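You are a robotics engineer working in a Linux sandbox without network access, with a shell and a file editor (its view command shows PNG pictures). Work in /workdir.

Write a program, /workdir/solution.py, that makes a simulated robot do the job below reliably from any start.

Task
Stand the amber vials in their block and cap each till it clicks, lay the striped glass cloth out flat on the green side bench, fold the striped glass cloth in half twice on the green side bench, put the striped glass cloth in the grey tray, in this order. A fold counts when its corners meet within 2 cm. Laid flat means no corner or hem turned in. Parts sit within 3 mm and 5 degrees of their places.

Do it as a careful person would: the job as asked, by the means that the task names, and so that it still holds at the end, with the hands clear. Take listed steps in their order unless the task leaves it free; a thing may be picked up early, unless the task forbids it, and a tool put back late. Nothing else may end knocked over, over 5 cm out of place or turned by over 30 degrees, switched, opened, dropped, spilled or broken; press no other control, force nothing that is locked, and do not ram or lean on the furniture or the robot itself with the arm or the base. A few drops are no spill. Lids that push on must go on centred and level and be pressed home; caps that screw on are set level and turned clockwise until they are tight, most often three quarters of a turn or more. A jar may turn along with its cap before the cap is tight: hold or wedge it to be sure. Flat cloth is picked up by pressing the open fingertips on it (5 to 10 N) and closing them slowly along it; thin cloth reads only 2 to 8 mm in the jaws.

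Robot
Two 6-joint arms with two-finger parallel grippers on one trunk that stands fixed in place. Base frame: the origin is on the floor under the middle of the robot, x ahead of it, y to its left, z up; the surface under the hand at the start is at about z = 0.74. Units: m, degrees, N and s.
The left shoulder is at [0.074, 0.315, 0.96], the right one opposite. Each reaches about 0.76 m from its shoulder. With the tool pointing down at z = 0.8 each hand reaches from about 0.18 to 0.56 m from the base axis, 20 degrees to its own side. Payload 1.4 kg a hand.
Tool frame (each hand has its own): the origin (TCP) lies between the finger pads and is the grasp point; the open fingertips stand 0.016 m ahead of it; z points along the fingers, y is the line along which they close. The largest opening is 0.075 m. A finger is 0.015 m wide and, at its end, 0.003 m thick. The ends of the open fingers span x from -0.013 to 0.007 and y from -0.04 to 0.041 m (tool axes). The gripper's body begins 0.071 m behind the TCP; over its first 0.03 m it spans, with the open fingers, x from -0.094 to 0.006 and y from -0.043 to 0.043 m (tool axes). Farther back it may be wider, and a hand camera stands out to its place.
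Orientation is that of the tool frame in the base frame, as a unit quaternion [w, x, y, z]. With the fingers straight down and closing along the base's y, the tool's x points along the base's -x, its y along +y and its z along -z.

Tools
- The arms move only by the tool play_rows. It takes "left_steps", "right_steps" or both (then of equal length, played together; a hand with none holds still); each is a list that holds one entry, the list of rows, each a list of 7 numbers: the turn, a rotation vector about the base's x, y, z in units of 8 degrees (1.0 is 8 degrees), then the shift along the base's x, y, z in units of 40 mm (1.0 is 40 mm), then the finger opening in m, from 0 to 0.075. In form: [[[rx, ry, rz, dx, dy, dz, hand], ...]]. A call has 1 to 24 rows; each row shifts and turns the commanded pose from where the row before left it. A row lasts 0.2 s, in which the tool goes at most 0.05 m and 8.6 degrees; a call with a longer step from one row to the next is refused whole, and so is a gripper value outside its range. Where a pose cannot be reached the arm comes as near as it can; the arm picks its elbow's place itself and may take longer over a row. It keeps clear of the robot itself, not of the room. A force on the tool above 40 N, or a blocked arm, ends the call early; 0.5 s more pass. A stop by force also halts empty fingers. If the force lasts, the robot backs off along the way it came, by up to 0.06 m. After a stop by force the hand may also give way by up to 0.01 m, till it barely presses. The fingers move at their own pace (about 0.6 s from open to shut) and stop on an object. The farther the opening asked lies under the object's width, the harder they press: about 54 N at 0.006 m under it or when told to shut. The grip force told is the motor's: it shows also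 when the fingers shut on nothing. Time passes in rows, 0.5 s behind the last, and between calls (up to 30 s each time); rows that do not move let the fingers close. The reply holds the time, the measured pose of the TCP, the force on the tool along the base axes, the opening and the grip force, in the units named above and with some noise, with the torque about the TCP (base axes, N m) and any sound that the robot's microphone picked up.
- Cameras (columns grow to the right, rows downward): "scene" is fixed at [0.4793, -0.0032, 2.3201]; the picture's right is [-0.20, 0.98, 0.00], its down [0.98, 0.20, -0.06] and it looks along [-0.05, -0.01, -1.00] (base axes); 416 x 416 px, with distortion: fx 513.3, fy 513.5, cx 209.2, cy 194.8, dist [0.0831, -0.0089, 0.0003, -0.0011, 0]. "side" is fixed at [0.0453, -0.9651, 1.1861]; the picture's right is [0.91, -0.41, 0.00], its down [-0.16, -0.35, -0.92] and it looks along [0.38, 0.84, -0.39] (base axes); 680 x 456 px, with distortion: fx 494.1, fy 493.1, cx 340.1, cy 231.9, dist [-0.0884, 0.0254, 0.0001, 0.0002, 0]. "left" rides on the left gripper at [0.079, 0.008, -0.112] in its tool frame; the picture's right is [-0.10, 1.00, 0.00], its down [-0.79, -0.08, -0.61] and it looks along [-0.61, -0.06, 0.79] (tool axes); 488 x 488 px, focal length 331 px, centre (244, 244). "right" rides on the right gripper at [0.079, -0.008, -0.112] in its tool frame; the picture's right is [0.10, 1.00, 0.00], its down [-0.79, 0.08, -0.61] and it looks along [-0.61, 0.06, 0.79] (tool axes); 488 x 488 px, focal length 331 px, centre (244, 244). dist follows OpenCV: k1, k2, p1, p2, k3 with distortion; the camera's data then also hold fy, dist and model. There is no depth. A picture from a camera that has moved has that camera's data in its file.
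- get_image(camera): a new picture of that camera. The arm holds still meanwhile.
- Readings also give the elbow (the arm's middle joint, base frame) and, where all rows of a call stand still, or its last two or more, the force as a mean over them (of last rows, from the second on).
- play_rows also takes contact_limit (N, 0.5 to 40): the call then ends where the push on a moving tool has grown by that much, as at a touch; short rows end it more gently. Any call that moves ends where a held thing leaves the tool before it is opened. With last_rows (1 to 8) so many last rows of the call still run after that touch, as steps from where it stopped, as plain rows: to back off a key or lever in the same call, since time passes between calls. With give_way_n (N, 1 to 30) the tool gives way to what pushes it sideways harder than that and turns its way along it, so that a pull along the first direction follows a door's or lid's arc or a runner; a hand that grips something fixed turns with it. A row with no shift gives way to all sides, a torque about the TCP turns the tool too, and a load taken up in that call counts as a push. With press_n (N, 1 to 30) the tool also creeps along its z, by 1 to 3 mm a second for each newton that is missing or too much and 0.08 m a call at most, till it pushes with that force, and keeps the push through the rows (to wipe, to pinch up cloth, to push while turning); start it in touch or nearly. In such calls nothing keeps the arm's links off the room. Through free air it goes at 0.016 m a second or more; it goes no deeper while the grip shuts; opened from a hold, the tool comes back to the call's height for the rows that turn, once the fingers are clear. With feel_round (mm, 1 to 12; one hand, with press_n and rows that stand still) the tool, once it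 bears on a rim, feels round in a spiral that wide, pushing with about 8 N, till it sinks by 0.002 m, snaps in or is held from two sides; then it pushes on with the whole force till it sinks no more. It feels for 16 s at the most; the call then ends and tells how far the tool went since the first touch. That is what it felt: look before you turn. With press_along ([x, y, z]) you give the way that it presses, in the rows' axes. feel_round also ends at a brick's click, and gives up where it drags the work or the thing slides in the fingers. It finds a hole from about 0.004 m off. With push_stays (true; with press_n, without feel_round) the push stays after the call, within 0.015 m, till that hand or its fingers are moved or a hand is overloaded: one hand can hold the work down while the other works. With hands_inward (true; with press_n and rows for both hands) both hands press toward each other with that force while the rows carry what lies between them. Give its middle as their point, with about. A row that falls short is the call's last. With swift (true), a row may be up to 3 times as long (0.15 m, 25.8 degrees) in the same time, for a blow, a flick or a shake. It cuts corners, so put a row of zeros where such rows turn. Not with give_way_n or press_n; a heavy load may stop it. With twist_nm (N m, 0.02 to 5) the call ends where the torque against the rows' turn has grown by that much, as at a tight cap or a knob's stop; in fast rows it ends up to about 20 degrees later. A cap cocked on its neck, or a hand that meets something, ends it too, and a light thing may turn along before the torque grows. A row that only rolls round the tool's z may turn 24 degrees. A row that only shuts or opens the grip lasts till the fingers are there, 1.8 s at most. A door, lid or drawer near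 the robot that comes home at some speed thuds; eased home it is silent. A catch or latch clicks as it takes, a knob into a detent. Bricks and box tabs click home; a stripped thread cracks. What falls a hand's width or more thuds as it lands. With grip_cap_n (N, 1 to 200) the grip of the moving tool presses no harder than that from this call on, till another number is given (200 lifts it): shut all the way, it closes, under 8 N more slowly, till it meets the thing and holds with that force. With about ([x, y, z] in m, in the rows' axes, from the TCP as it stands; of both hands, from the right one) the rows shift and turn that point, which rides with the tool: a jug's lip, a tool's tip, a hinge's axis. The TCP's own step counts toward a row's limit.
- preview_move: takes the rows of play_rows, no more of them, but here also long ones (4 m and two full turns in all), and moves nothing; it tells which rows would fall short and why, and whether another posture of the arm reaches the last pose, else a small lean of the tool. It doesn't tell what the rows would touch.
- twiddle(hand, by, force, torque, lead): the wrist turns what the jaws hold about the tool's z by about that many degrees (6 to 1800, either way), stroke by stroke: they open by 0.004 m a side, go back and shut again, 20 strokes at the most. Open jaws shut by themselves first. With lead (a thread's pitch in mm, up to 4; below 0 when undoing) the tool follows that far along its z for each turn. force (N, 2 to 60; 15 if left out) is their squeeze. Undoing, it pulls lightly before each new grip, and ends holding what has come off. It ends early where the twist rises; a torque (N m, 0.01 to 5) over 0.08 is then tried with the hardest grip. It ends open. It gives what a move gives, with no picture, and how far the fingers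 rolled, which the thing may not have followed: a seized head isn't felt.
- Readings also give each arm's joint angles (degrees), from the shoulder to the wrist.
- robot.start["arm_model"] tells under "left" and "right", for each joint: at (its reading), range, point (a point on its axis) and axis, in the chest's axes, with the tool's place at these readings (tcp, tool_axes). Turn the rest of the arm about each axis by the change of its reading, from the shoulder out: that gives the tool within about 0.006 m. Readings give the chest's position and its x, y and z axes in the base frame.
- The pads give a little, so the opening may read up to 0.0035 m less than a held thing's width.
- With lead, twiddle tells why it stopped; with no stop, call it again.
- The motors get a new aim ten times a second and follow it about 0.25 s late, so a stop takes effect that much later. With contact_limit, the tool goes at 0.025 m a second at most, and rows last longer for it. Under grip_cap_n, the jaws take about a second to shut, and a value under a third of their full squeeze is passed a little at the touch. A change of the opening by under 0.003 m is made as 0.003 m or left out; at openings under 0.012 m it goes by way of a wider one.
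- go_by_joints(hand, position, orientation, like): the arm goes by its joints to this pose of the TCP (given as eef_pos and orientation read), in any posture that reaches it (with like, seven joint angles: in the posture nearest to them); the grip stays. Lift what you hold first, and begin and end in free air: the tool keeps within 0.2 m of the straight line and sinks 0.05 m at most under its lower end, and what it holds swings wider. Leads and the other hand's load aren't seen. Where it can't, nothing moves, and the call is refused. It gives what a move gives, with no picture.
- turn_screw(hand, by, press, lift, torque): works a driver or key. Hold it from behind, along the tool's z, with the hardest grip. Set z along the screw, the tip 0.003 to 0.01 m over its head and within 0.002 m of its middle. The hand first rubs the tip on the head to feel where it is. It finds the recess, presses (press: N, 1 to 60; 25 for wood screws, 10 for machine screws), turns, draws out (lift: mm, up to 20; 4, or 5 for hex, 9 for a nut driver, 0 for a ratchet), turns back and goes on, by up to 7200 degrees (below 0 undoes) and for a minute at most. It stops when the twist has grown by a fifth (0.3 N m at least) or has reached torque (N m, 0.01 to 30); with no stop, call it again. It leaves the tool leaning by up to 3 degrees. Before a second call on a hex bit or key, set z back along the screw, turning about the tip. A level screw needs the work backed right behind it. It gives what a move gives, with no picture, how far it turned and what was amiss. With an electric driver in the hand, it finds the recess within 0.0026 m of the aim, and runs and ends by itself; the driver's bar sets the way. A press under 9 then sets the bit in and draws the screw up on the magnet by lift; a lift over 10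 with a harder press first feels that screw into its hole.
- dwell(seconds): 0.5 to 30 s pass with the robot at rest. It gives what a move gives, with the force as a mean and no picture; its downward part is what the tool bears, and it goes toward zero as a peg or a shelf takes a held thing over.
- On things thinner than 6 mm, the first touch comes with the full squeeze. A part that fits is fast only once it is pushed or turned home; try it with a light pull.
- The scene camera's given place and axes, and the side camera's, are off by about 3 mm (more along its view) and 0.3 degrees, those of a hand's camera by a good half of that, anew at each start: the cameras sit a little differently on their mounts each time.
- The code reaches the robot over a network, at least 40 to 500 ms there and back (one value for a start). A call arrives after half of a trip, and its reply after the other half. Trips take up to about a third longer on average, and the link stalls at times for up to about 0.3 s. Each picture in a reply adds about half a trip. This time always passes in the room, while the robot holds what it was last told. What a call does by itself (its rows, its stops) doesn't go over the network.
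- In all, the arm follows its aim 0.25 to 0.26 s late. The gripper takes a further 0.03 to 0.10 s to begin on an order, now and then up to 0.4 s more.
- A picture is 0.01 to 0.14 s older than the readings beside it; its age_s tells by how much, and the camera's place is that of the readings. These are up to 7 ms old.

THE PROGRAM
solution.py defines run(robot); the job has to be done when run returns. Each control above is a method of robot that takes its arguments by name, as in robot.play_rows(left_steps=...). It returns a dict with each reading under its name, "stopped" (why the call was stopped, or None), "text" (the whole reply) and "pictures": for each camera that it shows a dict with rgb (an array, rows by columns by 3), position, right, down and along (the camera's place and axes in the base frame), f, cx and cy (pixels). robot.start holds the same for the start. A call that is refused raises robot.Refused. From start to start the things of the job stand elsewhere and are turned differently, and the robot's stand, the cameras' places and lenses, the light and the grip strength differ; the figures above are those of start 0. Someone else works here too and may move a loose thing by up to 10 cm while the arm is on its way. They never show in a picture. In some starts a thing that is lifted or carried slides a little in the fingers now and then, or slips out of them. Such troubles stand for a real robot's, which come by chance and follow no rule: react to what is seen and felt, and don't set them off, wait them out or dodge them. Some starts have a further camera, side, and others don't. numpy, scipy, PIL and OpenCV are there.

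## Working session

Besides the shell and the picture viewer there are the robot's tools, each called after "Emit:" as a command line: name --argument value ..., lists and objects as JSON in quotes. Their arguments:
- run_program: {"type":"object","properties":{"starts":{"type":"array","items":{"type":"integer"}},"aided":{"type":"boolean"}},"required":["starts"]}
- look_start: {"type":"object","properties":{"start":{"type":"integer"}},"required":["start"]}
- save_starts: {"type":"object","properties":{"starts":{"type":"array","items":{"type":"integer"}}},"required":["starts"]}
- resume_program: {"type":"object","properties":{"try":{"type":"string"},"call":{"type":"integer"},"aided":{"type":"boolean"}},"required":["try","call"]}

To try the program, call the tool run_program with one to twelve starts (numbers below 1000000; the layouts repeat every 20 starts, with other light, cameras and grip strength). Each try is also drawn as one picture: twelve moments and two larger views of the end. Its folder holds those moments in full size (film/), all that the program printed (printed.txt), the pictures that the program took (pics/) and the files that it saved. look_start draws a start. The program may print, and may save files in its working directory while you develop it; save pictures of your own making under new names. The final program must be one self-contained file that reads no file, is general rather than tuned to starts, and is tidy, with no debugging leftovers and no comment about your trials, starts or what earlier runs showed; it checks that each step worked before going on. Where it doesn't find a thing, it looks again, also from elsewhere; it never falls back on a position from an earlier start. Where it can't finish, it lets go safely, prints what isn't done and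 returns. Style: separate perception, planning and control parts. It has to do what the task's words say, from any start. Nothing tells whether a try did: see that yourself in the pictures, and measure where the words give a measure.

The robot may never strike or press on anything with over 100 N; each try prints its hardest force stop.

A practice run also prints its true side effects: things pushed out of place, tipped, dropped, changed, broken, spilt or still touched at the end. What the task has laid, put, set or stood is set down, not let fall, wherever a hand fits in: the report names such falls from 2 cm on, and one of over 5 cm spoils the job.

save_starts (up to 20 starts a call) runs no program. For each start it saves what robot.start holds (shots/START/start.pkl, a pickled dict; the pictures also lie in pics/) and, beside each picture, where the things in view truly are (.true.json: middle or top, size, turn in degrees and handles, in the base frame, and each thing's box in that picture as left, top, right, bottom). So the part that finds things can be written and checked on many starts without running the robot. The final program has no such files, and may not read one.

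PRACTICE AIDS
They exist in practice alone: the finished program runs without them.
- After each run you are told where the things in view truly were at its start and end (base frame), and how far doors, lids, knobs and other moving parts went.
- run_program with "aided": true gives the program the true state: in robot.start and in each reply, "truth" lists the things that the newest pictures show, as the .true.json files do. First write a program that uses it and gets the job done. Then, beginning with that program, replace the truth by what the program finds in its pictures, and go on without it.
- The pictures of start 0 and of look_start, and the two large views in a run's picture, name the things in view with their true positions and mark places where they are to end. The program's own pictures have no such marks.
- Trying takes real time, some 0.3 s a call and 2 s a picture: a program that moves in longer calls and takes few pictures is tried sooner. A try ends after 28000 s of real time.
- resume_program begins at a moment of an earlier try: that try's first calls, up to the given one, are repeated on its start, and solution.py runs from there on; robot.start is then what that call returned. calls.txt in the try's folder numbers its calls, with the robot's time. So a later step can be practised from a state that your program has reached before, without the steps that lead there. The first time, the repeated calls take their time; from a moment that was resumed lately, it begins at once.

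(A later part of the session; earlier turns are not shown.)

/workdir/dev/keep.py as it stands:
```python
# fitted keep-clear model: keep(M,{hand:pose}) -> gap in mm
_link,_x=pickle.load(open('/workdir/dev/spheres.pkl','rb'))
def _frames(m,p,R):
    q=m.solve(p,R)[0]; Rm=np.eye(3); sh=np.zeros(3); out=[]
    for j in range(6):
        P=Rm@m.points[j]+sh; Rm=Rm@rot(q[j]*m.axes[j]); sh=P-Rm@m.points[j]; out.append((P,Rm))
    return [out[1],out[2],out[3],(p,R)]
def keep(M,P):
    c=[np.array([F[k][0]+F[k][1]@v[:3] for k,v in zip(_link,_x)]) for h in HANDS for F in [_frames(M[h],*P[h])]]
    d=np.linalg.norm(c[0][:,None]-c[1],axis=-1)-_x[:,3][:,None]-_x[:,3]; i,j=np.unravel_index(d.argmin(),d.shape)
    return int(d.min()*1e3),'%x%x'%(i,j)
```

```bash
cd /workdir; cat src/e_job.py
```

```text
# =====================================================================================================
# The job: getting to know the bench
# =====================================================================================================

CRUISE = BENCH_Z + 0.085


class Workplace:
    """The arms, and what is known of the bench."""

    def __init__(self, robot):
        self.arms = Arms(robot)
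        self.models, self.survey, self.fixed_views = self.arms.model, None, []
        self.fixed_cameras = [name for name in ("scene", "side") if name in robot.start["pictures"]]

    def look(self, poses):
        poses = {hand: pose for hand, pose in poses.items() if pose is not None}
        if poses:
            self.arms.through([poses], speed=0.22)
        return [self.arms.picture(hand) for hand in poses]

    def lookouts(self, outward=45, heading=45):
        return {hand: lookout(self.models[hand], outward, heading) for hand in HANDS}

    def find_landmarks(self, survey):
        views = self.fixed_views = [self.arms.picture(name) for name in self.fixed_cameras]
        for edge in map(find_bench_edge, views):
            if survey.bench.pose is None and edge is not None:
                survey.bench.put((edge, 0.0, 0.0))
        for mark, shape in ((survey.block, (BLOCK_SIZE, BLOCK_TOP, range(-30, 31, 10))),
                            (survey.tray, (TRAY_SIZE, TRAY_TOP - 0.01, range(-45, 46, 5)))):
            (score, pose), view = max(((find_box(view, *shape), view) for view in views), key=lambda match: match[0][0])
            if mark.pose is None and score > 0.6:
                mark.put(pose)
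                mark.follow(view, (3, 2))
                mark.put(mark.pose)

    def take_survey(self):
        """Finds the landmarks, and the arms' errors from pictures of them. Tells whether all pictures agree."""
        survey = Survey(self.models)
        for outward, heading in ((45, 45), (0, 0), (-25, -35), (80, 80)):
            if outward < 80 or len(survey.landmarks()) < 3:
                survey.views += self.look(self.lookouts(outward, heading))
            if len(survey.landmarks()) < 3:
                self.find_landmarks(survey)
        if len(survey.landmarks()) < 3:
            return False
        block, tray, close = at_height(survey.block.pose, BLOCK_TOP), at_height(survey.tray.pose, TRAY_TOP), []
        for turn, tilt, distance in ((0, -8, 0.26), (50, 5, 0.25), (0, 30, 0.28), (-50, 5, 0.25), (0, 5, 0.33)):
            close += self.look({"left": gaze(self.models["left"], block, distance, turn, tilt),
                                "right": gaze(self.models["right"], tray, distance + 0.13, -turn, tilt, 140)})
        survey.views += close
        for hand in HANDS:
            self.models[hand].errors[:] = ArmModel.USUAL
            survey.tips[hand] = find_fingertips(survey.views_of(hand))
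            survey.align_wrist(hand)
        survey.adjust((18, 14, 10, 10, 6, 4, 3))
        survey.ends = find_bench_ends(survey.views + self.fixed_views, survey.bench.pose[0])
        self.survey, self.arms.goal = survey, {hand: self.arms.pose(hand) for hand in HANDS}
        shares = [(survey.block if view.model is self.models["left"] else survey.tray).agreement(view) for view in close]
        note("survey", np.round(shares, 2), survey.block.pose, survey.tray.pose, survey.bench.pose[0], survey.ends)
        return min(shares) > 0.3

    def calibrate(self):
        if not any(self.take_survey() for _ in range(3)) and self.survey is None:
            raise Trouble("the bench, the block or the tray was not found")
        self.arms.through([{"right": self.lookouts()["right"]}])


# =====================================================================================================
# The job: vials and caps
# =====================================================================================================

HOLE_FLOOR, CAP_OVERLAP = BLOCK_TOP - 0.016, 0.010
HOLES = range(4)


class VialWork:
    """Stands the vials in the block and caps them."""

    def __init__(self, place):
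        self.arms, self.survey, self.block = place.arms, place.survey, place.survey.block
        self.hand, self.model, self.parts = "left", place.models["left"], Parts(place.survey)
        self.filled, self.unclicked, self.held = {VIAL: set(), CAP: set()}, set(), None
        self.heap = heap_posts(self.survey.views + place.fixed_views, self.survey)
        for view in self.survey.views:
            self.parts.notice(view)

    def seat(self, kind, number):
        """Where the foot of a part is to end."""
        z = HOLE_FLOOR + (VIAL.height - CAP_OVERLAP if kind is CAP else 0.0)
        return self.block.placed(at_height(hole_centres()[number], z))

    def room(self, but=None):
        slab = self.block.placed([(x, y, 0) for x in np.linspace(-0.019, 0.019, 4) for y in np.linspace(-0.079, 0.079, 14)])
        posts = [(x, y, 0.009, BLOCK_TOP) for x, y, _ in slab] + self.heap + self.parts.posts(but)
        posts += [(x, y, 0.008, TRAY_TOP) for x, y, _ in self.survey.tray.placed(rectangle(TRAY_SIZE, 0, 0.02, 0)[0])]
        posts += [(*self.seat(kind, number)[:2], kind.radius, self.seat(kind, number)[2] + kind.height)
                  for kind, numbers in self.filled.items() for number in numbers if number != but]
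        return Room(posts, self.survey)

    def across(self):
        return float(np.degrees(self.block.pose[2]))

    def travel(self, p, R, jaws=None, grip=None):
        """Goes up, over and down to a pose, high enough for the hand and what it holds."""
        arms, hand = self.arms, self.hand
        (start, axes), cloud = arms.goal[hand], hand_cloud(self.model, OPEN)
        cloud = cloud if grip is None else np.vstack([cloud, grip.foot])
        height = CRUISE - min((cloud @ R[2]).min(), (cloud @ axes[2]).min())
        jaws = arms.jaws[hand] if jaws is None else jaws
        stations = [(at_height(start, height), axes)] if start[2] < height - 0.002 else []
        stations += [(at_height(p, max(p[2], height)), R, jaws)] + ([(p, R, jaws)] if p[2] < height else [])
        if arms.through([{hand: station} for station in stations], speed=0.18):
            raise Trouble("the hand was stopped on its way")
        if grip is not None and arms.opening(hand) < 0.01:
            raise Trouble("the %s was lost" % grip.kind.name)

    def look_at(self, target, distance=0.33, turn=0.0, grip=None):
        pose = gaze(self.model, target, distance, turn, 10)
        if pose is not None:
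            self.travel(*pose, OPEN if grip is None else None, grip)
        return self.arms.picture(self.hand)

    def hunt(self):
        """Looks round the block until all parts that are still wanted are known."""
        wanted = {kind: len(HOLES) - len(numbers) for kind, numbers in self.filled.items()}
        if all(len(self.parts.of(kind)) >= count for kind, count in wanted.items()):
            return
        scene, centre = self.arms.picture("scene"), at_height(self.block.pose, BENCH_Z)
        hints = [foot for kind in wanted for foot in self.parts.search(scene, kind)]
        places = [centre + (x, y, 0) for x, y in ((0.2, 0.15), (0.2, -0.15), (0, -0.3), (-0.1, -0.1), (-0.1, 0.12), (0.05, 0.28))]
        for number, target in enumerate(hints + places):
            if all(len(self.parts.of(kind)) >= count for kind, count in wanted.items()):
                return
            if number >= len(hints) or all(norm(target - part.foot) > 0.025 for part in self.parts.items):
                self.parts.notice(self.look_at(target))

    def track_block(self, view):
        """Follows the block in a hand camera's picture. Tells whether it is still about where it was."""
        before, clear = (self.block.pose, self.block.rise), view.clear.copy()
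        for number in self.filled[VIAL]:
            view.hide(VIAL.hull(self.seat(VIAL, number) + 0.004 * UP), 5)
        share, view.clear = self.block.follow(view, (8, 5, 3, 2), rise=0.001), clear
        note("  block", (self.block.pose - before[0]) * 1e3, "rise %.1f" % (self.block.rise * 1e3), "%.2f" % share)
        if share <= 0.55:
            self.block.pose, self.block.rise = before
        return share > 0.55

    def find_block(self, grip=None):
        """Looks for the block afresh."""
        before = self.block.pose
        for turn in (0, 45, -45):
            view = self.look_at(at_height(self.block.pose, BLOCK_TOP), 0.36, turn, grip)
            score, pose = find_box(view, BLOCK_SIZE, BLOCK_TOP, np.degrees(before[2]) + np.arange(-80, 91, 5))
            self.block.pose = pose if score > 0.5 else before
            if self.track_block(view):
                return
        self.block.pose = before
        raise Trouble("the block was not found")

    def take(self, part, grip, heading):
        arms, hand, kind = self.arms, self.hand, part.kind
        note("take", kind.name, part.foot, "tilt %d heading %d" % (grip.tilt, heading))
        planned = part.foot
        self.travel(*grip.pose(part.foot + (CRUISE - BENCH_Z - grip.kind.height / 2) * UP, heading), OPEN)
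        view = arms.picture(hand, border=4)
        if part not in self.parts.notice(view):
            self.parts.items = [other for other in self.parts.items if other is not part]
            dbg(view, [(kind, part.foot, UP)], 'gone')
            raise Trouble("the %s is not where it was" % kind.name)
        if norm(part.foot - planned) > 0.008:
            raise Trouble("the %s has moved" % kind.name)
        p, R = grip.pose(part.foot, heading)
        arms.move(hand, p + (0.04 if kind is VIAL else 0.025) * UP, R, grip.wide, speed=0.1)
        arms.settle(hand, within=0.002)
        stopped = arms.move(hand, p + 0.004 * UP, speed=0.05)
        view = arms.picture(hand, border=2)
        foot, _, share = kind.fit(view, at_height(part.foot, BENCH_Z), spread=(0.004, 0.004, 0.0007, 0.001), reaches=(10, 6, 3, 2))
        note("  low", (part.foot - planned) * 1e3, (foot - part.foot) * 1e3, "%.2f" % share, truth_near(foot))
        if stopped or share < 0.4 or arms.pose(hand)[0][2] > p[2] + 0.011:
            dbg(view, [(kind, foot, UP)], 'low')
            raise Trouble("the fingers did not get round the %s" % kind.name)
        arms.move(hand, *grip.pose(foot, heading), speed=0.03)
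        arms.settle(hand, within=0.0012)
        p, R = arms.pose(hand)
        arms.hold({hand: 2 * kind.radius - 0.008}, rows=2)
        arms.hold({hand: 0.0})
        self.parts.items.remove(part)
        if abs(arms.opening(hand) + 0.001 - 2 * kind.radius) > 0.003:
            raise Trouble("the fingers did not close on the %s" % kind.name)
        grip.foot, self.held = R.T @ (foot - p) * (1, 0, 1), grip

    def let_go(self, grip):
        self.arms.relax(self.hand)
        self.arms.hold({self.hand: grip.loose}, rows=2)
        self.held = None
        self.arms.shift(self.hand, (0.03 if grip.kind is VIAL else 0.02) * UP, speed=0.05)

    def set_aside(self, grip):
        """Stands the held part on a free spot of the bench."""
        spot = free_spot(self.model, grip, self.room())
        if spot is None:
            raise Trouble("there is no room for the " + grip.kind.name)
        foot, heading = spot
        note("aside", foot, heading)
        self.travel(*grip.pose(foot + 0.02 * UP, heading), grip=grip)
        grip.see(self.arms.picture(self.hand, border=2))
        self.arms.move(self.hand, *grip.pose(foot + 0.006 * UP, heading), speed=0.04)
        self.arms.move(self.hand, *grip.pose(foot - 0.004 * UP, heading), speed=0.02)
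        self.let_go(grip)
        self.parts.items.append(Part(grip.kind, foot, 0.3))

    def fetch(self, kind, number):
        """Picks up the nearest loose part for this hole. One that takes a steep hand is first brought nearer."""
        self.hunt()
        if not self.parts.of(kind):
            raise Trouble("no %s was found" % kind.name)
        part = min(self.parts.of(kind), key=lambda part: self.model.distance(part.foot))
        room, seat = self.room(part), self.seat(kind, number)
        cost, grip, heading = plan_pick(self.model, kind, part.foot, room, seat, self.across())
        easy = plan_pick(self.model, kind, seat, self.room(number), None, None)[1]
        if grip is None or easy is not None and grip.tilt > max(20, easy.tilt + 10):
            cost, grip, heading = plan_pick(self.model, kind, part.foot, room, None, None)
            if grip is None:
                raise Trouble("a %s is out of reach" % kind.name)
            self.take(part, grip, heading)
            self.set_aside(grip)
            return None
        self.take(part, grip, heading)
        return grip

    def line_up(self, grip, number):
        """Brings the held part close over its seat. Gives the seat as it is seen from there, and the heading."""
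        arms, hand, kind = self.arms, self.hand, grip.kind
        seat, heights = self.seat(kind, number), [0.06, 0.024] if kind is VIAL else [0.042, 0.026]
        for attempt in range(7):
            cost, heading = grip.best_heading(self.model, seat, grip.loose, self.room(number), self.across())
            if cost > 9:
                break
            pose = grip.pose(seat + heights[0] * UP, heading)
            if len(heights) > 1:
                self.travel(*pose, grip=grip)
            elif arms.move(hand, *pose, speed=0.06) or arms.settle(hand):
                raise Trouble("the hand was stopped over the block")
            view = arms.picture(hand, border=2)
            if not grip.see(view):
                dbg(view, [(kind, *grip.placed(view.tool))], 'unseen')
                break
            found = self.track_block(view)
            dbg(view, [(kind, *grip.placed(view.tool))], 'up', self.block)
            if not found:
                self.find_block(grip)
                seat, heights = self.seat(kind, number), [0.06, heights[-1]]
                continue
            seat = self.seat(kind, number)
            if kind is CAP:
                foot, _, share = VIAL.fit(view, self.seat(VIAL, number), spread=(0.001, 0.001, 0.0005, 0.001), above=0.025)
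                note("  mouth", (foot - self.seat(VIAL, number)) * 1e3, "%.2f" % share)
                seat = at_height(foot, seat[2])
            foot, axis = grip.placed(view.tool)
            note("  miss", (foot - seat) * 1e3)
            if len(heights) == 1 and norm((foot - seat)[:2]) < 0.0012 + 0.0003 * attempt and axis[2] > np.cos(0.03):
                return seat, heading
            heights = heights[-1:]
        raise Trouble("the %s could not be lined up" % kind.name)

    def height(self, grip, seat):
        return grip.placed(self.arms.pose(self.hand))[0][2] - seat[2]

    def lower(self, grip, number, entered):
        """Lowers the held part till it is less than this high over its seat, feeling for the way in."""
        arms, hand = self.arms, self.hand
        for offset in (0.0, -0.0015, 0.0015):
            seat, heading = self.line_up(grip, number)
            seat = seat + offset * direction(heading)
            arms.move(hand, *grip.pose(seat + (entered - 0.004) * UP, heading), speed=0.02)
            note("  down %.1f" % (self.height(grip, seat) * 1e3))
            if self.height(grip, seat) < entered:
                arms.move(hand, *grip.pose(seat - 0.003 * UP, heading), speed=0.02)
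            if self.height(grip, seat) > 0.005 and arms.opening(hand) > 0.01:
                arms.feel_down(hand, 6)
            note("  IN %.1f" % (self.height(grip, seat) * 1e3))
            if arms.opening(hand) < 0.01:
                raise Trouble("the %s was lost" % grip.kind.name)
            if self.height(grip, seat) < 0.005:
                return
            arms.relax(hand)
            arms.shift(hand, 0.015 * UP, speed=0.04)
        raise Trouble("the %s did not go in" % grip.kind.name)

    def press_till_click(self, most):
        """Presses down harder and harder. Tells whether the cap clicked."""
        arms, hand = self.arms, self.hand
        z, force, clicked = arms.pose(hand)[0][2], 0.0, False
        while not clicked and force < most and arms.pose(hand)[0][2] > z - 0.008:
            stopped, force = arms.push({hand: -4.0 * UP}, rows=3), force + 4.0
            clicked = "snap" in arms.heard or "click" in arms.heard
            if stopped:
                return clicked
        note("  pressed", force, clicked, (arms.pose(hand)[0][2] - z) * 1e3, arms.force(hand))
        return clicked

    def thumb(self, number, heading, tilt):
        """Presses a cap home with the shut fingertips."""
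        arms, hand, R = self.arms, self.hand, tool_axes(heading, tilt)
        p = self.seat(CAP, number) + CAP.height * UP - R @ vec(0.005 * np.sign(tilt), 0, 0.016)
        arms.hold({hand: 0.006}, rows=3)
        arms.move(hand, p + 0.008 * UP, R, speed=0.04)
        arms.settle(hand)
        arms.move(hand, p - 0.001 * UP, R, speed=0.02)
        clicked = self.press_till_click(32)
        arms.relax(hand)
        arms.shift(hand, 0.02 * UP, speed=0.05)
        return clicked

    def place(self, kind, number):
        grip = self.fetch(kind, number)
        if grip is None:
            return
        self.lower(grip, number, 0.0125 if kind is VIAL else 0.0065)
        clicked = kind is VIAL or self.press_till_click(24)
        self.let_go(grip)
        self.filled[kind].add(number)
        if not clicked and not self.thumb(number, bearing(-self.arms.goal[self.hand][1][:, 0]), grip.tilt):
            self.unclicked.add(number)

    def recover(self):
        """After a step that did not work: stands what is held on the bench, and lifts the hand."""
        arms, hand = self.arms, self.hand
        if self.held is not None and arms.opening(hand) > 0.01:
            self.set_aside(self.held)
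        self.held = None
        arms.hold({hand: max(arms.jaws[hand], 0.04)}, rows=2)
        p, R = arms.pose(hand)
        arms.move(hand, at_height(p, max(p[2], CRUISE + 0.02)), R, speed=0.08)

    def inspect(self, kind):
        """Checks in pictures that the holes have this part; those that have not count as empty again."""
        missing = set(self.filled[kind])
        for turn in (0, 35, -35):
            self.find_block()
            centre = at_height(self.block.pose, BLOCK_TOP)
            view = self.look_at(centre, 0.24, self.across() - self.model.radial(centre) + turn)
            self.track_block(view)
            for number in sorted(missing):
                seat = self.seat(kind, number)
                foot, _, share = kind.fit(view, seat, spread=(0.001, 0.001, 0.002, 0.001), above=0.018 if kind is VIAL else -1.0)
                note("inspect", kind.name, number, (foot - seat) * 1e3, "%.2f" % share)
                if share > 0.5 and norm(foot - seat) < 0.0035:
                    missing.remove(number)
            if not missing:
                break
        self.filled[kind] -= missing

    def waiting(self, kind):
        return sorted((set(HOLES) if kind is VIAL else self.filled[VIAL]) - self.filled[kind])

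    def run(self):
        for kind in (VIAL, CAP):
            for _ in range(18):
                if not self.waiting(kind):
                    break
                try:
                    self.place(kind, self.waiting(kind)[0])
                    if not self.waiting(kind):
                        self.inspect(kind)
                except Trouble as trouble:
                    note("TROUBLE", trouble, self.arms.opening(self.hand))
                    dbg(self.arms.picture(self.hand), [], 'trouble')
                    self.recover()
```

```bash
cd /workdir; ls runs | tail -30; python3 dev/t_hist.py 026 2>&1 | cut -c1-420 | head -40; cat dev/t_hist.py; cat dev/dry.py
```

```text
022_start149
022_start150
022_start153
022_start158
023_start160
023_start162
023_start163
023_start165
023_start166
023_start168
023_start169
023_start170
023_start171
023_start173
023_start176
023_start178
024_start178
025_start169
026_start208
026_start216
026_start218
026_start230
026_start238
026_start248
026_start250
026_start258
026_start268
026_start270
026_start276
026_start278
208 26 h 53 e< 65 e> !catch 64 e> 98 e< 99 !spread  FOLD1 50 36 42 45 35 41 45 35 40 46 FOLD2 26 24 24 !slip 24 STOW 26 !nf
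216 25 h 45 p 56 e> 98 e< 100F FOLD1 50 33 40 46 41 46 39 45 48 FOLD2 26 25 23 20 STOW !slip 20 STOW 17 !nf
218 26 h 30 p 55 e> 88 e< !slip 35 p 45 p 43 h 28 p 49 p 47 h 37 p 44 p 43 h 35 p 46 e> 91 e< !slip 90 !spread  FOLD1 50 39 44 48 37 43 48 39 45 49 FOLD2 25 27 26 27 STOW 15
230 25 h 48 e> 74 e< !catch 73 e> 71 e< 97F FOLD1 51 FOLD2 21 18 20 20 STOW 24 24 h 24 h !reach
238 27 h 32 p 65 e> 90 e< !slip 91 e< 96 e< 95 !spread  FOLD1 51 FOLD2 27 26 26 25 STOW 14 14 h 27 h 27 p 47 p 56 e> 89 !spread  FOLD1 52 38 44 48 36 41 45
248 26 h !catch 27 h 28 p 56 e> !slip 37 p !reach 37 p !reach 40 p !catch 41 p !catch 38 p !reach 38 p !reach 41 p !slip 40 p 53 e> 91 e> 98 e> 96 !spread  FOLD1 52 41 48 49 37 44 49 36 41 46 FOLD2 21 !slip 21 !catch 22 !catch 21 STOW !catch 22 STOW 25 !nf
250 25 h 33 p 53 e> 95 e< 98F FOLD1 !catch 98F FOLD1 49 37 42 46 39 44 47 41 46 48 FOLD2 25 22 25
258 27 h 31 p 56 p 56 e> 97F FOLD1 50 38 44 48 35 41 46 37 42 47 FOLD2 26 24 !slip 24 !slip 24 STOW !slip 24 STOW 15
268 26 h 51 e> 73 e< 95 e> 96 e> 95 !spread  FOLD1 52 39 45 49 42 47 37 44 48 FOLD2 28 28 h 25 h 21 p !reach
270 25 h 42 p !catch 42 p !catch 31 p 57 p 53 e> 95 e< 97F FOLD1 51 36 43 48 35 40 46 35 42 46 FOLD2 28 24 18 16 STOW 25
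276 25 h 36 p 56 e> 86 e< 97 e> 95 e< 97 !spread  FOLD1 50 34 42 47 39 46 49 36 42 47 FOLD2 25 25 25 25 STOW 16
278 27 h 33 p !catch 34 p 40 e> 86 e< 98F FOLD1 49 35 41 47 38 44 48 37 43 46 FOLD2 27 !slip 27 22 21 STOW 20
import re,sys,glob,numpy as np
for d in sorted(glob.glob('/workdir/runs/%s_start*'%sys.argv[1])):
    L=open(d+'/note.txt',errors='ignore').read().split('\n'); out=[]; n=0; on=False
    for l in L:
        if l.startswith('T look'): n=l.split()[3]
        if l.startswith('VIALS'): out.append('[V %d]'%float(l.split()[-1]))
        if l.startswith('Q '): a=float(l.split()[1]); out.append('%d%s'%(a*100,'F' if 'flat' in l else '')+('#'+n if len(sys.argv)>2 else ''))
        elif l.startswith('V '): v=eval(l.split(' ',2)[2]); out.append(l.split()[1][0]+{1:'<',-1:'>',0:''}[v['side']])
        elif l.startswith('FOLD'): out.append('FOLD'+l.split()[1])
        elif l.startswith('STOW'): out.append('STOW')
        elif l.startswith('TROUBLE'): out.append('!'+('catch' if 'catch' in l else 'slip' if 'slip' in l or 'held thing' in l else 'reach' if 'reach' in l else 'nf' if 'not found' in l else l[8:40]))
    print(d[-3:],' '.join(out)[:900])
# kinematic dry run of the cloth primitives with a painted cloth
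exec(open('/workdir/dev/rp.py').read())
import json,traceback
def truth(*a): pass
def show(*a): pass
def mark_places(*a): pass
exec(open('/workdir/dev/keep.py').read())
def gap(P,o): return keep(M,P)
def vary(*a): pass
def closed(*a): pass
CAL=pickle.load(open('/workdir/runs/016_start4/cal.pkl','rb'))
class Bot:
    class Refused(Exception): pass
    def __init__(s):
        s.start=CAL['start']; s.r=dict(s.start); s.r['t']=0; s.M={h:ArmModel(s.start,h) for h in HANDS}; s.poly=None; s.W=None; s.bad=[]; s.taut=.55; globals()['M']=s.M; s.gap=(999,''); s.trunk=(999,''); s.lean=0
    def play_rows(s,**k):
        r=s.r=dict(s.r,stopped=None,text=''); tr={}
        for h in HANDS:
            if h+'_steps' not in k: continue
            tr[h]=[]
            w,x,y,z=r[h+'_orientation']; Rm=Rotation.from_quat([x,y,z,w]).as_matrix(); p=np.array(r[h+'_eef_pos'])
            for row in k[h+'_steps'][0]:
                p=p+np.array(row[3:6])*.04; Rm=rot(np.radians(np.array(row[:3])*8))@Rm
                tr[h].append((p,Rm))
                if s.M[h].solve(p,Rm)[1]<-.3: s.bad.append((h,np.round(p,2).tolist(),round(s.M[h].solve(p,Rm)[1],1)))
            x,y,z,w=Rotation.from_matrix(Rm).as_quat(); r[h+'_orientation']=[w,x,y,z]; r[h+'_eef_pos']=p; r[h+'_opening']=max(row[6],.004)
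        n=len(next(iter(tr.values())))
        for i in list(range(0,n,2))+[n-1]:
            P={h:tr[h][i] if h in tr else (np.array(r[h+'_eef_pos']),Rotation.from_quat(np.roll(r[h+'_orientation'],-1)).as_matrix()) for h in HANDS}
            g=gap(P,max(r['left_opening'],r['right_opening'])); who='@'+'/'.join('%s%d'%(f.name[:4],f.lineno) for f in traceback.extract_stack() if 'e_ucloth' in f.filename)[-16:]+':%d/%d'%(i,n)
            s.gap=min(s.gap,(g[0],g[1]+who))
            for p,Rm in P.values():
                b=p-.245*Rm[:,2]; s.trunk=min(s.trunk,(int(1e3*np.hypot(b[0],max(abs(b[1])-.08,0))),who)); s.lean=max(s.lean,int(np.degrees(np.arccos(-Rm[2,2]))))
        r['t']+=.2*len(next(v for n,v in k.items() if 'steps' in n)[0])+.8
        return r
    def go_by_joints(s,**k): return s.r
    def get_image(s,camera):
        A=s.W.arms; m=A.model[camera]; p,Rm=A.read(camera); ax=Rm@m.seat[1]
        pic=dict(rgb=np.full((488,488,3),(110,150,118),np.uint8),position=p+Rm@m.seat[0],right=ax[:,0],down=ax[:,1],along=ax[:,2],f=331,cx=244,cy=244)
        v=HandView(pic,m,.075); (c,sx,sy,psi)=s.poly
        P=v.on_plane(np.stack(np.meshgrid(np.arange(488),np.arange(488)),-1),.742)-c; P=P@rot([0,0,np.radians(psi)]); ins=(abs(P[...,0])<sx/2)&(abs(P[...,1])<sy/2)
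        pic['rgb'][ins]=(200,190,180); pic['rgb'][ins&((P[...,0]+sx/2)%.056<.009)]=(160,50,45)
        return dict(s.r,pictures={camera:pic})
def setup(k):
    T=json.load(open(glob.glob('/workdir/shots/%d/**/*scene*.true.json'%k,recursive=True)[0])); T=T if isinstance(T,list) else T.get('things',T)
    g=lambda n:[t for t in T if n in t['name']][-1]; c=lambda t:np.array(t.get('centre',t.get('top')))
    B=Bot(); W=B.W=Workplace(B); S=W.survey=Survey(W.models); b,t=g('block'),g('tray')
    turn=lambda t:np.radians(([v for n,v in t.items() if 'turn' in n or 'yaw' in n][0]+90+90)%180-90)
    S.bench.put((c(b)[0]-.2,0,0)); S.block.put((*c(b)[:2],turn(b))); S.tray.put((*c(t)[:2],turn(t))); S.ends=(c(b)[1]-1.06,c(b)[1]+.32)
    Mover.find=lambda s:None
    return B,W,ClothWork(W)
def attempt(B,name,f):
    B.bad=[]; t=B.r['t']; B.gap=(999,''); B.trunk=(999,''); B.lean=0
    try: f(); res=''
    except Trouble as e: res='TROUBLE %s'%e
    except Exception: res=traceback.format_exc()[-600:]
    return ' %s %ds g%d%s t%d%s l%d %s%s'%(name,B.r['t']-t,*(B.gap if B.gap[0]<12 else (B.gap[0],'')),*(B.trunk if B.trunk[0]<195 else (B.trunk[0],'')),B.lean,res,B.bad[:1] or '')
if __name__=='__main__':
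  for k in [int(a) for a in sys.argv[1:]]:
    B,W,C=setup(k); out=[]
    def lookq(c,sx,sy,psi=0): B.poly=(c,sx,sy,psi); return Quad(C.look())
    ap=C.tips.apart; C.tips.apart=lambda:min(ap(),B.taut)
    def act(kind,c,sx,sy,taut=9,side=0):
        m=lookq(c,sx,sy).seen; B.taut=taut
        G=single_grasps(m,W.models,held[-1]) if kind=='hang' else far_grasps(m) if kind=='pair' else [g for g in edge_grasps(m) if g.side==side]
        ch=plan_grasp(W.models,C.room(),G,[],.028)
        if ch is None: raise Trouble('no grasp %d'%len(G))
        held.append(C.hang(ch[1],.045) if kind=='hang' else C.spread_by(*ch,.045)); B.taut=9
    out.append(attempt(B,'room',C.make_room)); held=[None]
    if not os.environ.get('FOLDS'):
        out.append(attempt(B,'hang',lambda:act('hang',C.spot(),.18,.4)))
        out.append(attempt(B,'diag',lambda:act('pair',C.spot(),.336,.474,.55)))
        for n in (1,-1): out.append(attempt(B,'edge%d'%n,lambda:act('edge',C.spot(),.336,.474,.43,n)))
    out.append(attempt(B,'f1',lambda:C.fold_lengthwise(lookq(C.spot(),.336,.474))))
    mid=vec(max(C.edge+.03,.3)+.07,C.centre[1],.74)
    out.append(attempt(B,'draw',lambda:C.draw_out(lookq(mid,.168,.44))))
    out.append(attempt(B,'f2',lambda:C.fold_across(lookq(mid,.168,.474))))
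    e=at_height(C.tips.place('right'),.74); mid=vec(e[0],max(C.tray.rim()[:,1].max()+.13,-.2)+.09,.74)
    for roll in (42,56):
        OPT.update(roll=roll)
        out.append(attempt(B,'again',lambda:(C.lift_packet(lookq(mid,.168,.237)),C.lay_packet(.225,0,25))))
    out.append(attempt(B,'stow',lambda:C.stow(lookq(mid,.168,.237))))
    out.append(attempt(B,'back',lambda:(C.tray.put_back(),C.block.put_back())))
    print(k,'edge %.2f mid %.2f'%(C.edge,C.centre[1]),'|'.join(out),flush=True)
```

```bash
cd /workdir; cat src/a_geom.py | sed -n 1,213p
```

```text
import copy
from functools import cached_property

import cv2
import numpy as np
from scipy import ndimage
from scipy.optimize import least_squares, linear_sum_assignment
from scipy.spatial.transform import Rotation

# =====================================================================================================
# Geometry and kinematics
# =====================================================================================================

HANDS = ("left", "right")
BENCH_Z = 0.74
OPEN = 0.075
UP = np.array([0.0, 0.0, 1.0])
DOWN = np.diag([-1.0, 1.0, -1.0])
MOST_ELBOW_BEND = 144.0

# The balls (x, y, z, radius in mm) round the upper arm, the forearm, the wrist and the hand that the arms keep apart.
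ARM_BALLS = (((41, 0, 156, 50), (13, -1, 250, 62)),
             ((-32, 50, 21, 42), (-19, -68, 40, 20), (-56, -1, 139, 45), (-47, -51, 254, 11)),
             ((12, 0, 11, 56), (-45, -2, 70, 46)),
             ((-25, -27, -117, 4), (-38, 4, -118, 5), (98, -11, -112, 11), (-122, 51, -59, 2), (-63, -29, -93, 16),
              (-44, -20, 25, 21)))


def vec(*values):
    return np.array(values, float)


def unit(v):
    v = np.asarray(v, float)
    return v / max(np.linalg.norm(v), 1e-12)


def unit_rows(rows):
    return rows / np.maximum(np.linalg.norm(rows, axis=1, keepdims=True), 1e-12)


def norm(v):
    return float(np.linalg.norm(v))


def at_height(p, z):
    return vec(p[0], p[1], z)


def rot(v):
    return cv2.Rodrigues(np.asarray(v, float))[0]


def rotvec(R):
    return Rotation.from_matrix(R).as_rotvec()


def wrap(degrees):
    return (degrees + 180.0) % 360.0 - 180.0


def bearing(v):
    return float(np.degrees(np.arctan2(v[1], v[0])))


def direction(degrees):
    return vec(np.cos(np.radians(degrees)), np.sin(np.radians(degrees)), 0.0)


def tool_axes(heading, tilt=0.0, roll=0.0):
    """Fingers down, swung by tilt toward the heading (where the hand camera looks), rolled about the heading."""
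    h, t, r = np.radians([heading, tilt, roll])
    return rot([0, 0, h]) @ rot([r, 0, 0]) @ rot([0, -t, 0]) @ DOWN


class Kinematics:
    """One arm's joint chain, from the arm model that the robot reports."""

    def __init__(self, model, chest):
        used = [0, 1, 3, 4, 5, 6]
        points = np.array(model["point"], float)[used] + chest
        axes = np.array([unit(model["axis"][i]) for i in used])
        tcp, R = np.array(model["tcp"], float) + chest, np.array(model["tool_axes"], float).T
        for j, angle in enumerate(np.radians(np.array(model["at"])[used])):
            back = rot(-angle * axes[j])
            points[j + 1:] = points[j] + (points[j + 1:] - points[j]) @ back.T
            axes[j + 1:] = axes[j + 1:] @ back.T
            tcp, R = points[j] + back @ (tcp - points[j]), back @ R
        self.points, self.axes, self.tcp, self.R = points, np.round(axes), tcp, np.round(R)
        self.limits = np.radians(np.array(model["range"], float)[used])
        self.limits[2, 1] = np.radians(MOST_ELBOW_BEND)
        self.base = points[0, :2]
        self.wrist = vec(points[5, 0], points[0, 1], points[5, 2])
        self.wrist_in_tool = self.R.T @ (self.wrist - tcp)

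    def chain(self, q):
        """Joint points, joint axes, TCP and tool axes at joint angles q (radians)."""
        R, shift = np.eye(3), np.zeros(3)
        points, axes = np.empty((6, 3)), np.empty((6, 3))
        for j in range(6):
            points[j], axes[j] = R @ self.points[j] + shift, R @ self.axes[j]
            R = R @ rot(q[j] * self.axes[j])
            shift = points[j] - R @ self.points[j]
        return points, axes, R @ self.tcp + shift, R @ self.R

    def forward(self, q):
        return self.chain(q)[2:]

    def solve(self, p, R, offsets=0.0):
        """Joint angles for a tool pose, and how far (degrees) the tightest joint stays inside its range."""
        P = self.points
        wrist = p + R @ self.wrist_in_tool
        out = wrist[:2] - self.base
        swing = np.arctan2(out[1], out[0])
        local = rot([0, 0, -swing]) @ R
        pitch = np.arctan2(local[0, 2], local[2, 2]) % (2 * np.pi)
        yaw = np.arccos(np.clip(local[1, 2] * self.R[1, 2], -1, 1))
        rest = (rot([0, pitch, 0]) @ rot(yaw * self.axes[4])).T @ local @ self.R.T
        roll = np.arctan2(rest[0, 2], rest[0, 0])
        last = self.wrist[2] - P[3, 2]
        r = np.hypot(*out) - (P[1, 0] - P[0, 0]) - last * np.sin(pitch)
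        z = wrist[2] - P[1, 2] - last * np.cos(pitch)
        upper, fore = P[2, 2] - P[1, 2], np.hypot(*(P[3] - P[2])[[0, 2]])
        cosine = (r * r + z * z - upper ** 2 - fore ** 2) / (2 * upper * fore)
        bend = np.arccos(np.clip(cosine, -1, 1))
        shoulder = np.arctan2(r, z) - np.arctan2(fore * np.sin(bend), upper + fore * np.cos(bend))
        elbow = bend - np.arctan2(*(P[3] - P[2])[[0, 2]])
        q = vec(swing * self.axes[0, 2], shoulder, elbow, pitch - shoulder - elbow, yaw, roll)
        read = q - offsets
        margin = min((read - self.limits[:, 0]).min(), (self.limits[:, 1] - read).min(), (bend - 0.2) / 2)
        return q, float(np.degrees(margin)) - 100 * max(cosine - 1, 0)

    def balls(self, p, R):
        """The arm at this tool pose as balls (x, y, z, radius)."""
        q = self.solve(p, R)[0]
        points, turn, frames = self.chain(q)[0], rot(q[0] * self.axes[0]), []
        for j in (1, 2, 3):
            turn = turn @ rot(q[j] * self.axes[j])
            frames.append((points[j], turn))
        return np.vstack([np.column_stack([origin + balls[:, :3] @ axes.T, balls[:, 3]])
                          for (origin, axes), link in zip(frames + [(p, R)], ARM_BALLS) for balls in [np.array(link) / 1000]])

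    def radial(self, p):
        return bearing(np.asarray(p)[:2] - self.base)

    def distance(self, p):
        return norm(np.asarray(p)[:2] - self.base)


class ArmModel(Kinematics):
    """Kinematics with what calibration finds: joint offsets, sag, the camera's seat and the error at mid-reach."""

    USUAL = np.r_[np.radians([0, -0.3, 0.8, 0, 0, 0, 0.45, 0.15]), np.zeros(9)]
    SPREAD = np.r_[np.radians([0.6, 0.5, 0.8, 2.0, 2.0, 2.0, 0.25, 0.15]), 0.0018, 0.0018, 0.0025, [0.003] * 3,
                   [0.002] * 3]

    def __init__(self, start, hand):
        super().__init__(start["arm_model"][hand], np.array(start["chest position"], float))
        picture, model = start["pictures"][hand], start["arm_model"][hand]
        tool = Rotation.from_matrix(np.array(model["tool_axes"], float).T).as_matrix()
        camera = Rotation.from_matrix(np.column_stack([picture[k] for k in ("right", "down", "along")])).as_matrix()
        self.seat = tool.T @ (np.array(picture["position"]) - start[hand + "_eef_pos"]), tool.T @ camera
        self.errors = self.USUAL.copy()
        self.middle = vec(self.base[0] + 0.39, self.base[1], 0.8)
        self.middle_joints, self.shifts = self.solve(self.middle, DOWN)[0], {}

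    def shift(self):
        """The offset of the whole arm with which its error at mid-reach is the calibrated one."""
        key, q = self.errors[:8].tobytes(), self.middle_joints
        if key not in self.shifts:
            self.shifts = {key: self.middle - self.forward(q + self.deviation(q))[0]}
        return self.shifts[key] + self.errors[14:]

    def deviation(self, q):
        e = self.errors
        return e[:6] + vec(0, e[6] * (np.sin(q[1]) - 0.6), 0, e[7] * np.tanh(4 * np.sin(q[1:4].sum())), 0, 0)

    def pose(self, q):
        """The tool's true pose at the joint readings q."""
        p, R = self.forward(q + self.deviation(q))
        return p + self.shift(), R

    def joints(self, p, R):
        """The joint readings at which the tool truly has this pose."""
        q = self.solve(p - self.shift(), R)[0]
        return q - self.deviation(q - self.deviation(q))

    def margin(self, p, R):
        """How far (degrees) the arm stays inside its joints' ranges and away from the trunk."""
        x, y, z = p - 0.245 * R[:, 2]
        off_trunk = np.hypot(x, max(abs(y) - 0.08, 0)) - 0.17 + 2 * max(z - 1.15, 0)
        return min(self.solve(p - self.shift(), R, self.errors[:6])[1], 200 * off_trunk)

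    def true_seat(self):
        return self.seat[0] + self.seat[1] @ self.errors[8:11], self.seat[1] @ rot(self.errors[11:14])

    def camera(self, p, R):
        position, axes = self.true_seat()
        return p + R @ position, R @ axes


FINGERTIPS = np.array([[0.004, -0.0395, 0.0139], [0.004, 0.0395, 0.0139]])


def gripper_slabs(opening):
    """The fingers and the gripper's body as convex pieces of eight corners each, in the tool's axes."""
    fin = [(0.016, -0.007, 0.003), (-0.004, -0.024, 0.009), (-0.026, -0.05, 0.017), (-0.045, -0.094, 0.028),
           (-0.058, -0.094, 0.028)]
    slabs = [[(x, side * (opening / 2 + y), z) for z, far, thick in pair for x in (0.007, far) for y in (0, thick)]
             for pair in zip(fin, fin[1:]) for side in (-1, 1)]
    for zs, half in (((-0.056, -0.068), opening / 2 + 0.028), ((-0.068, -0.085), 0.048)):
        slabs.append([(x, y, z) for z in zs for x in (0.007, -0.094) for y in (-half, half)])
    return np.array(slabs)
```

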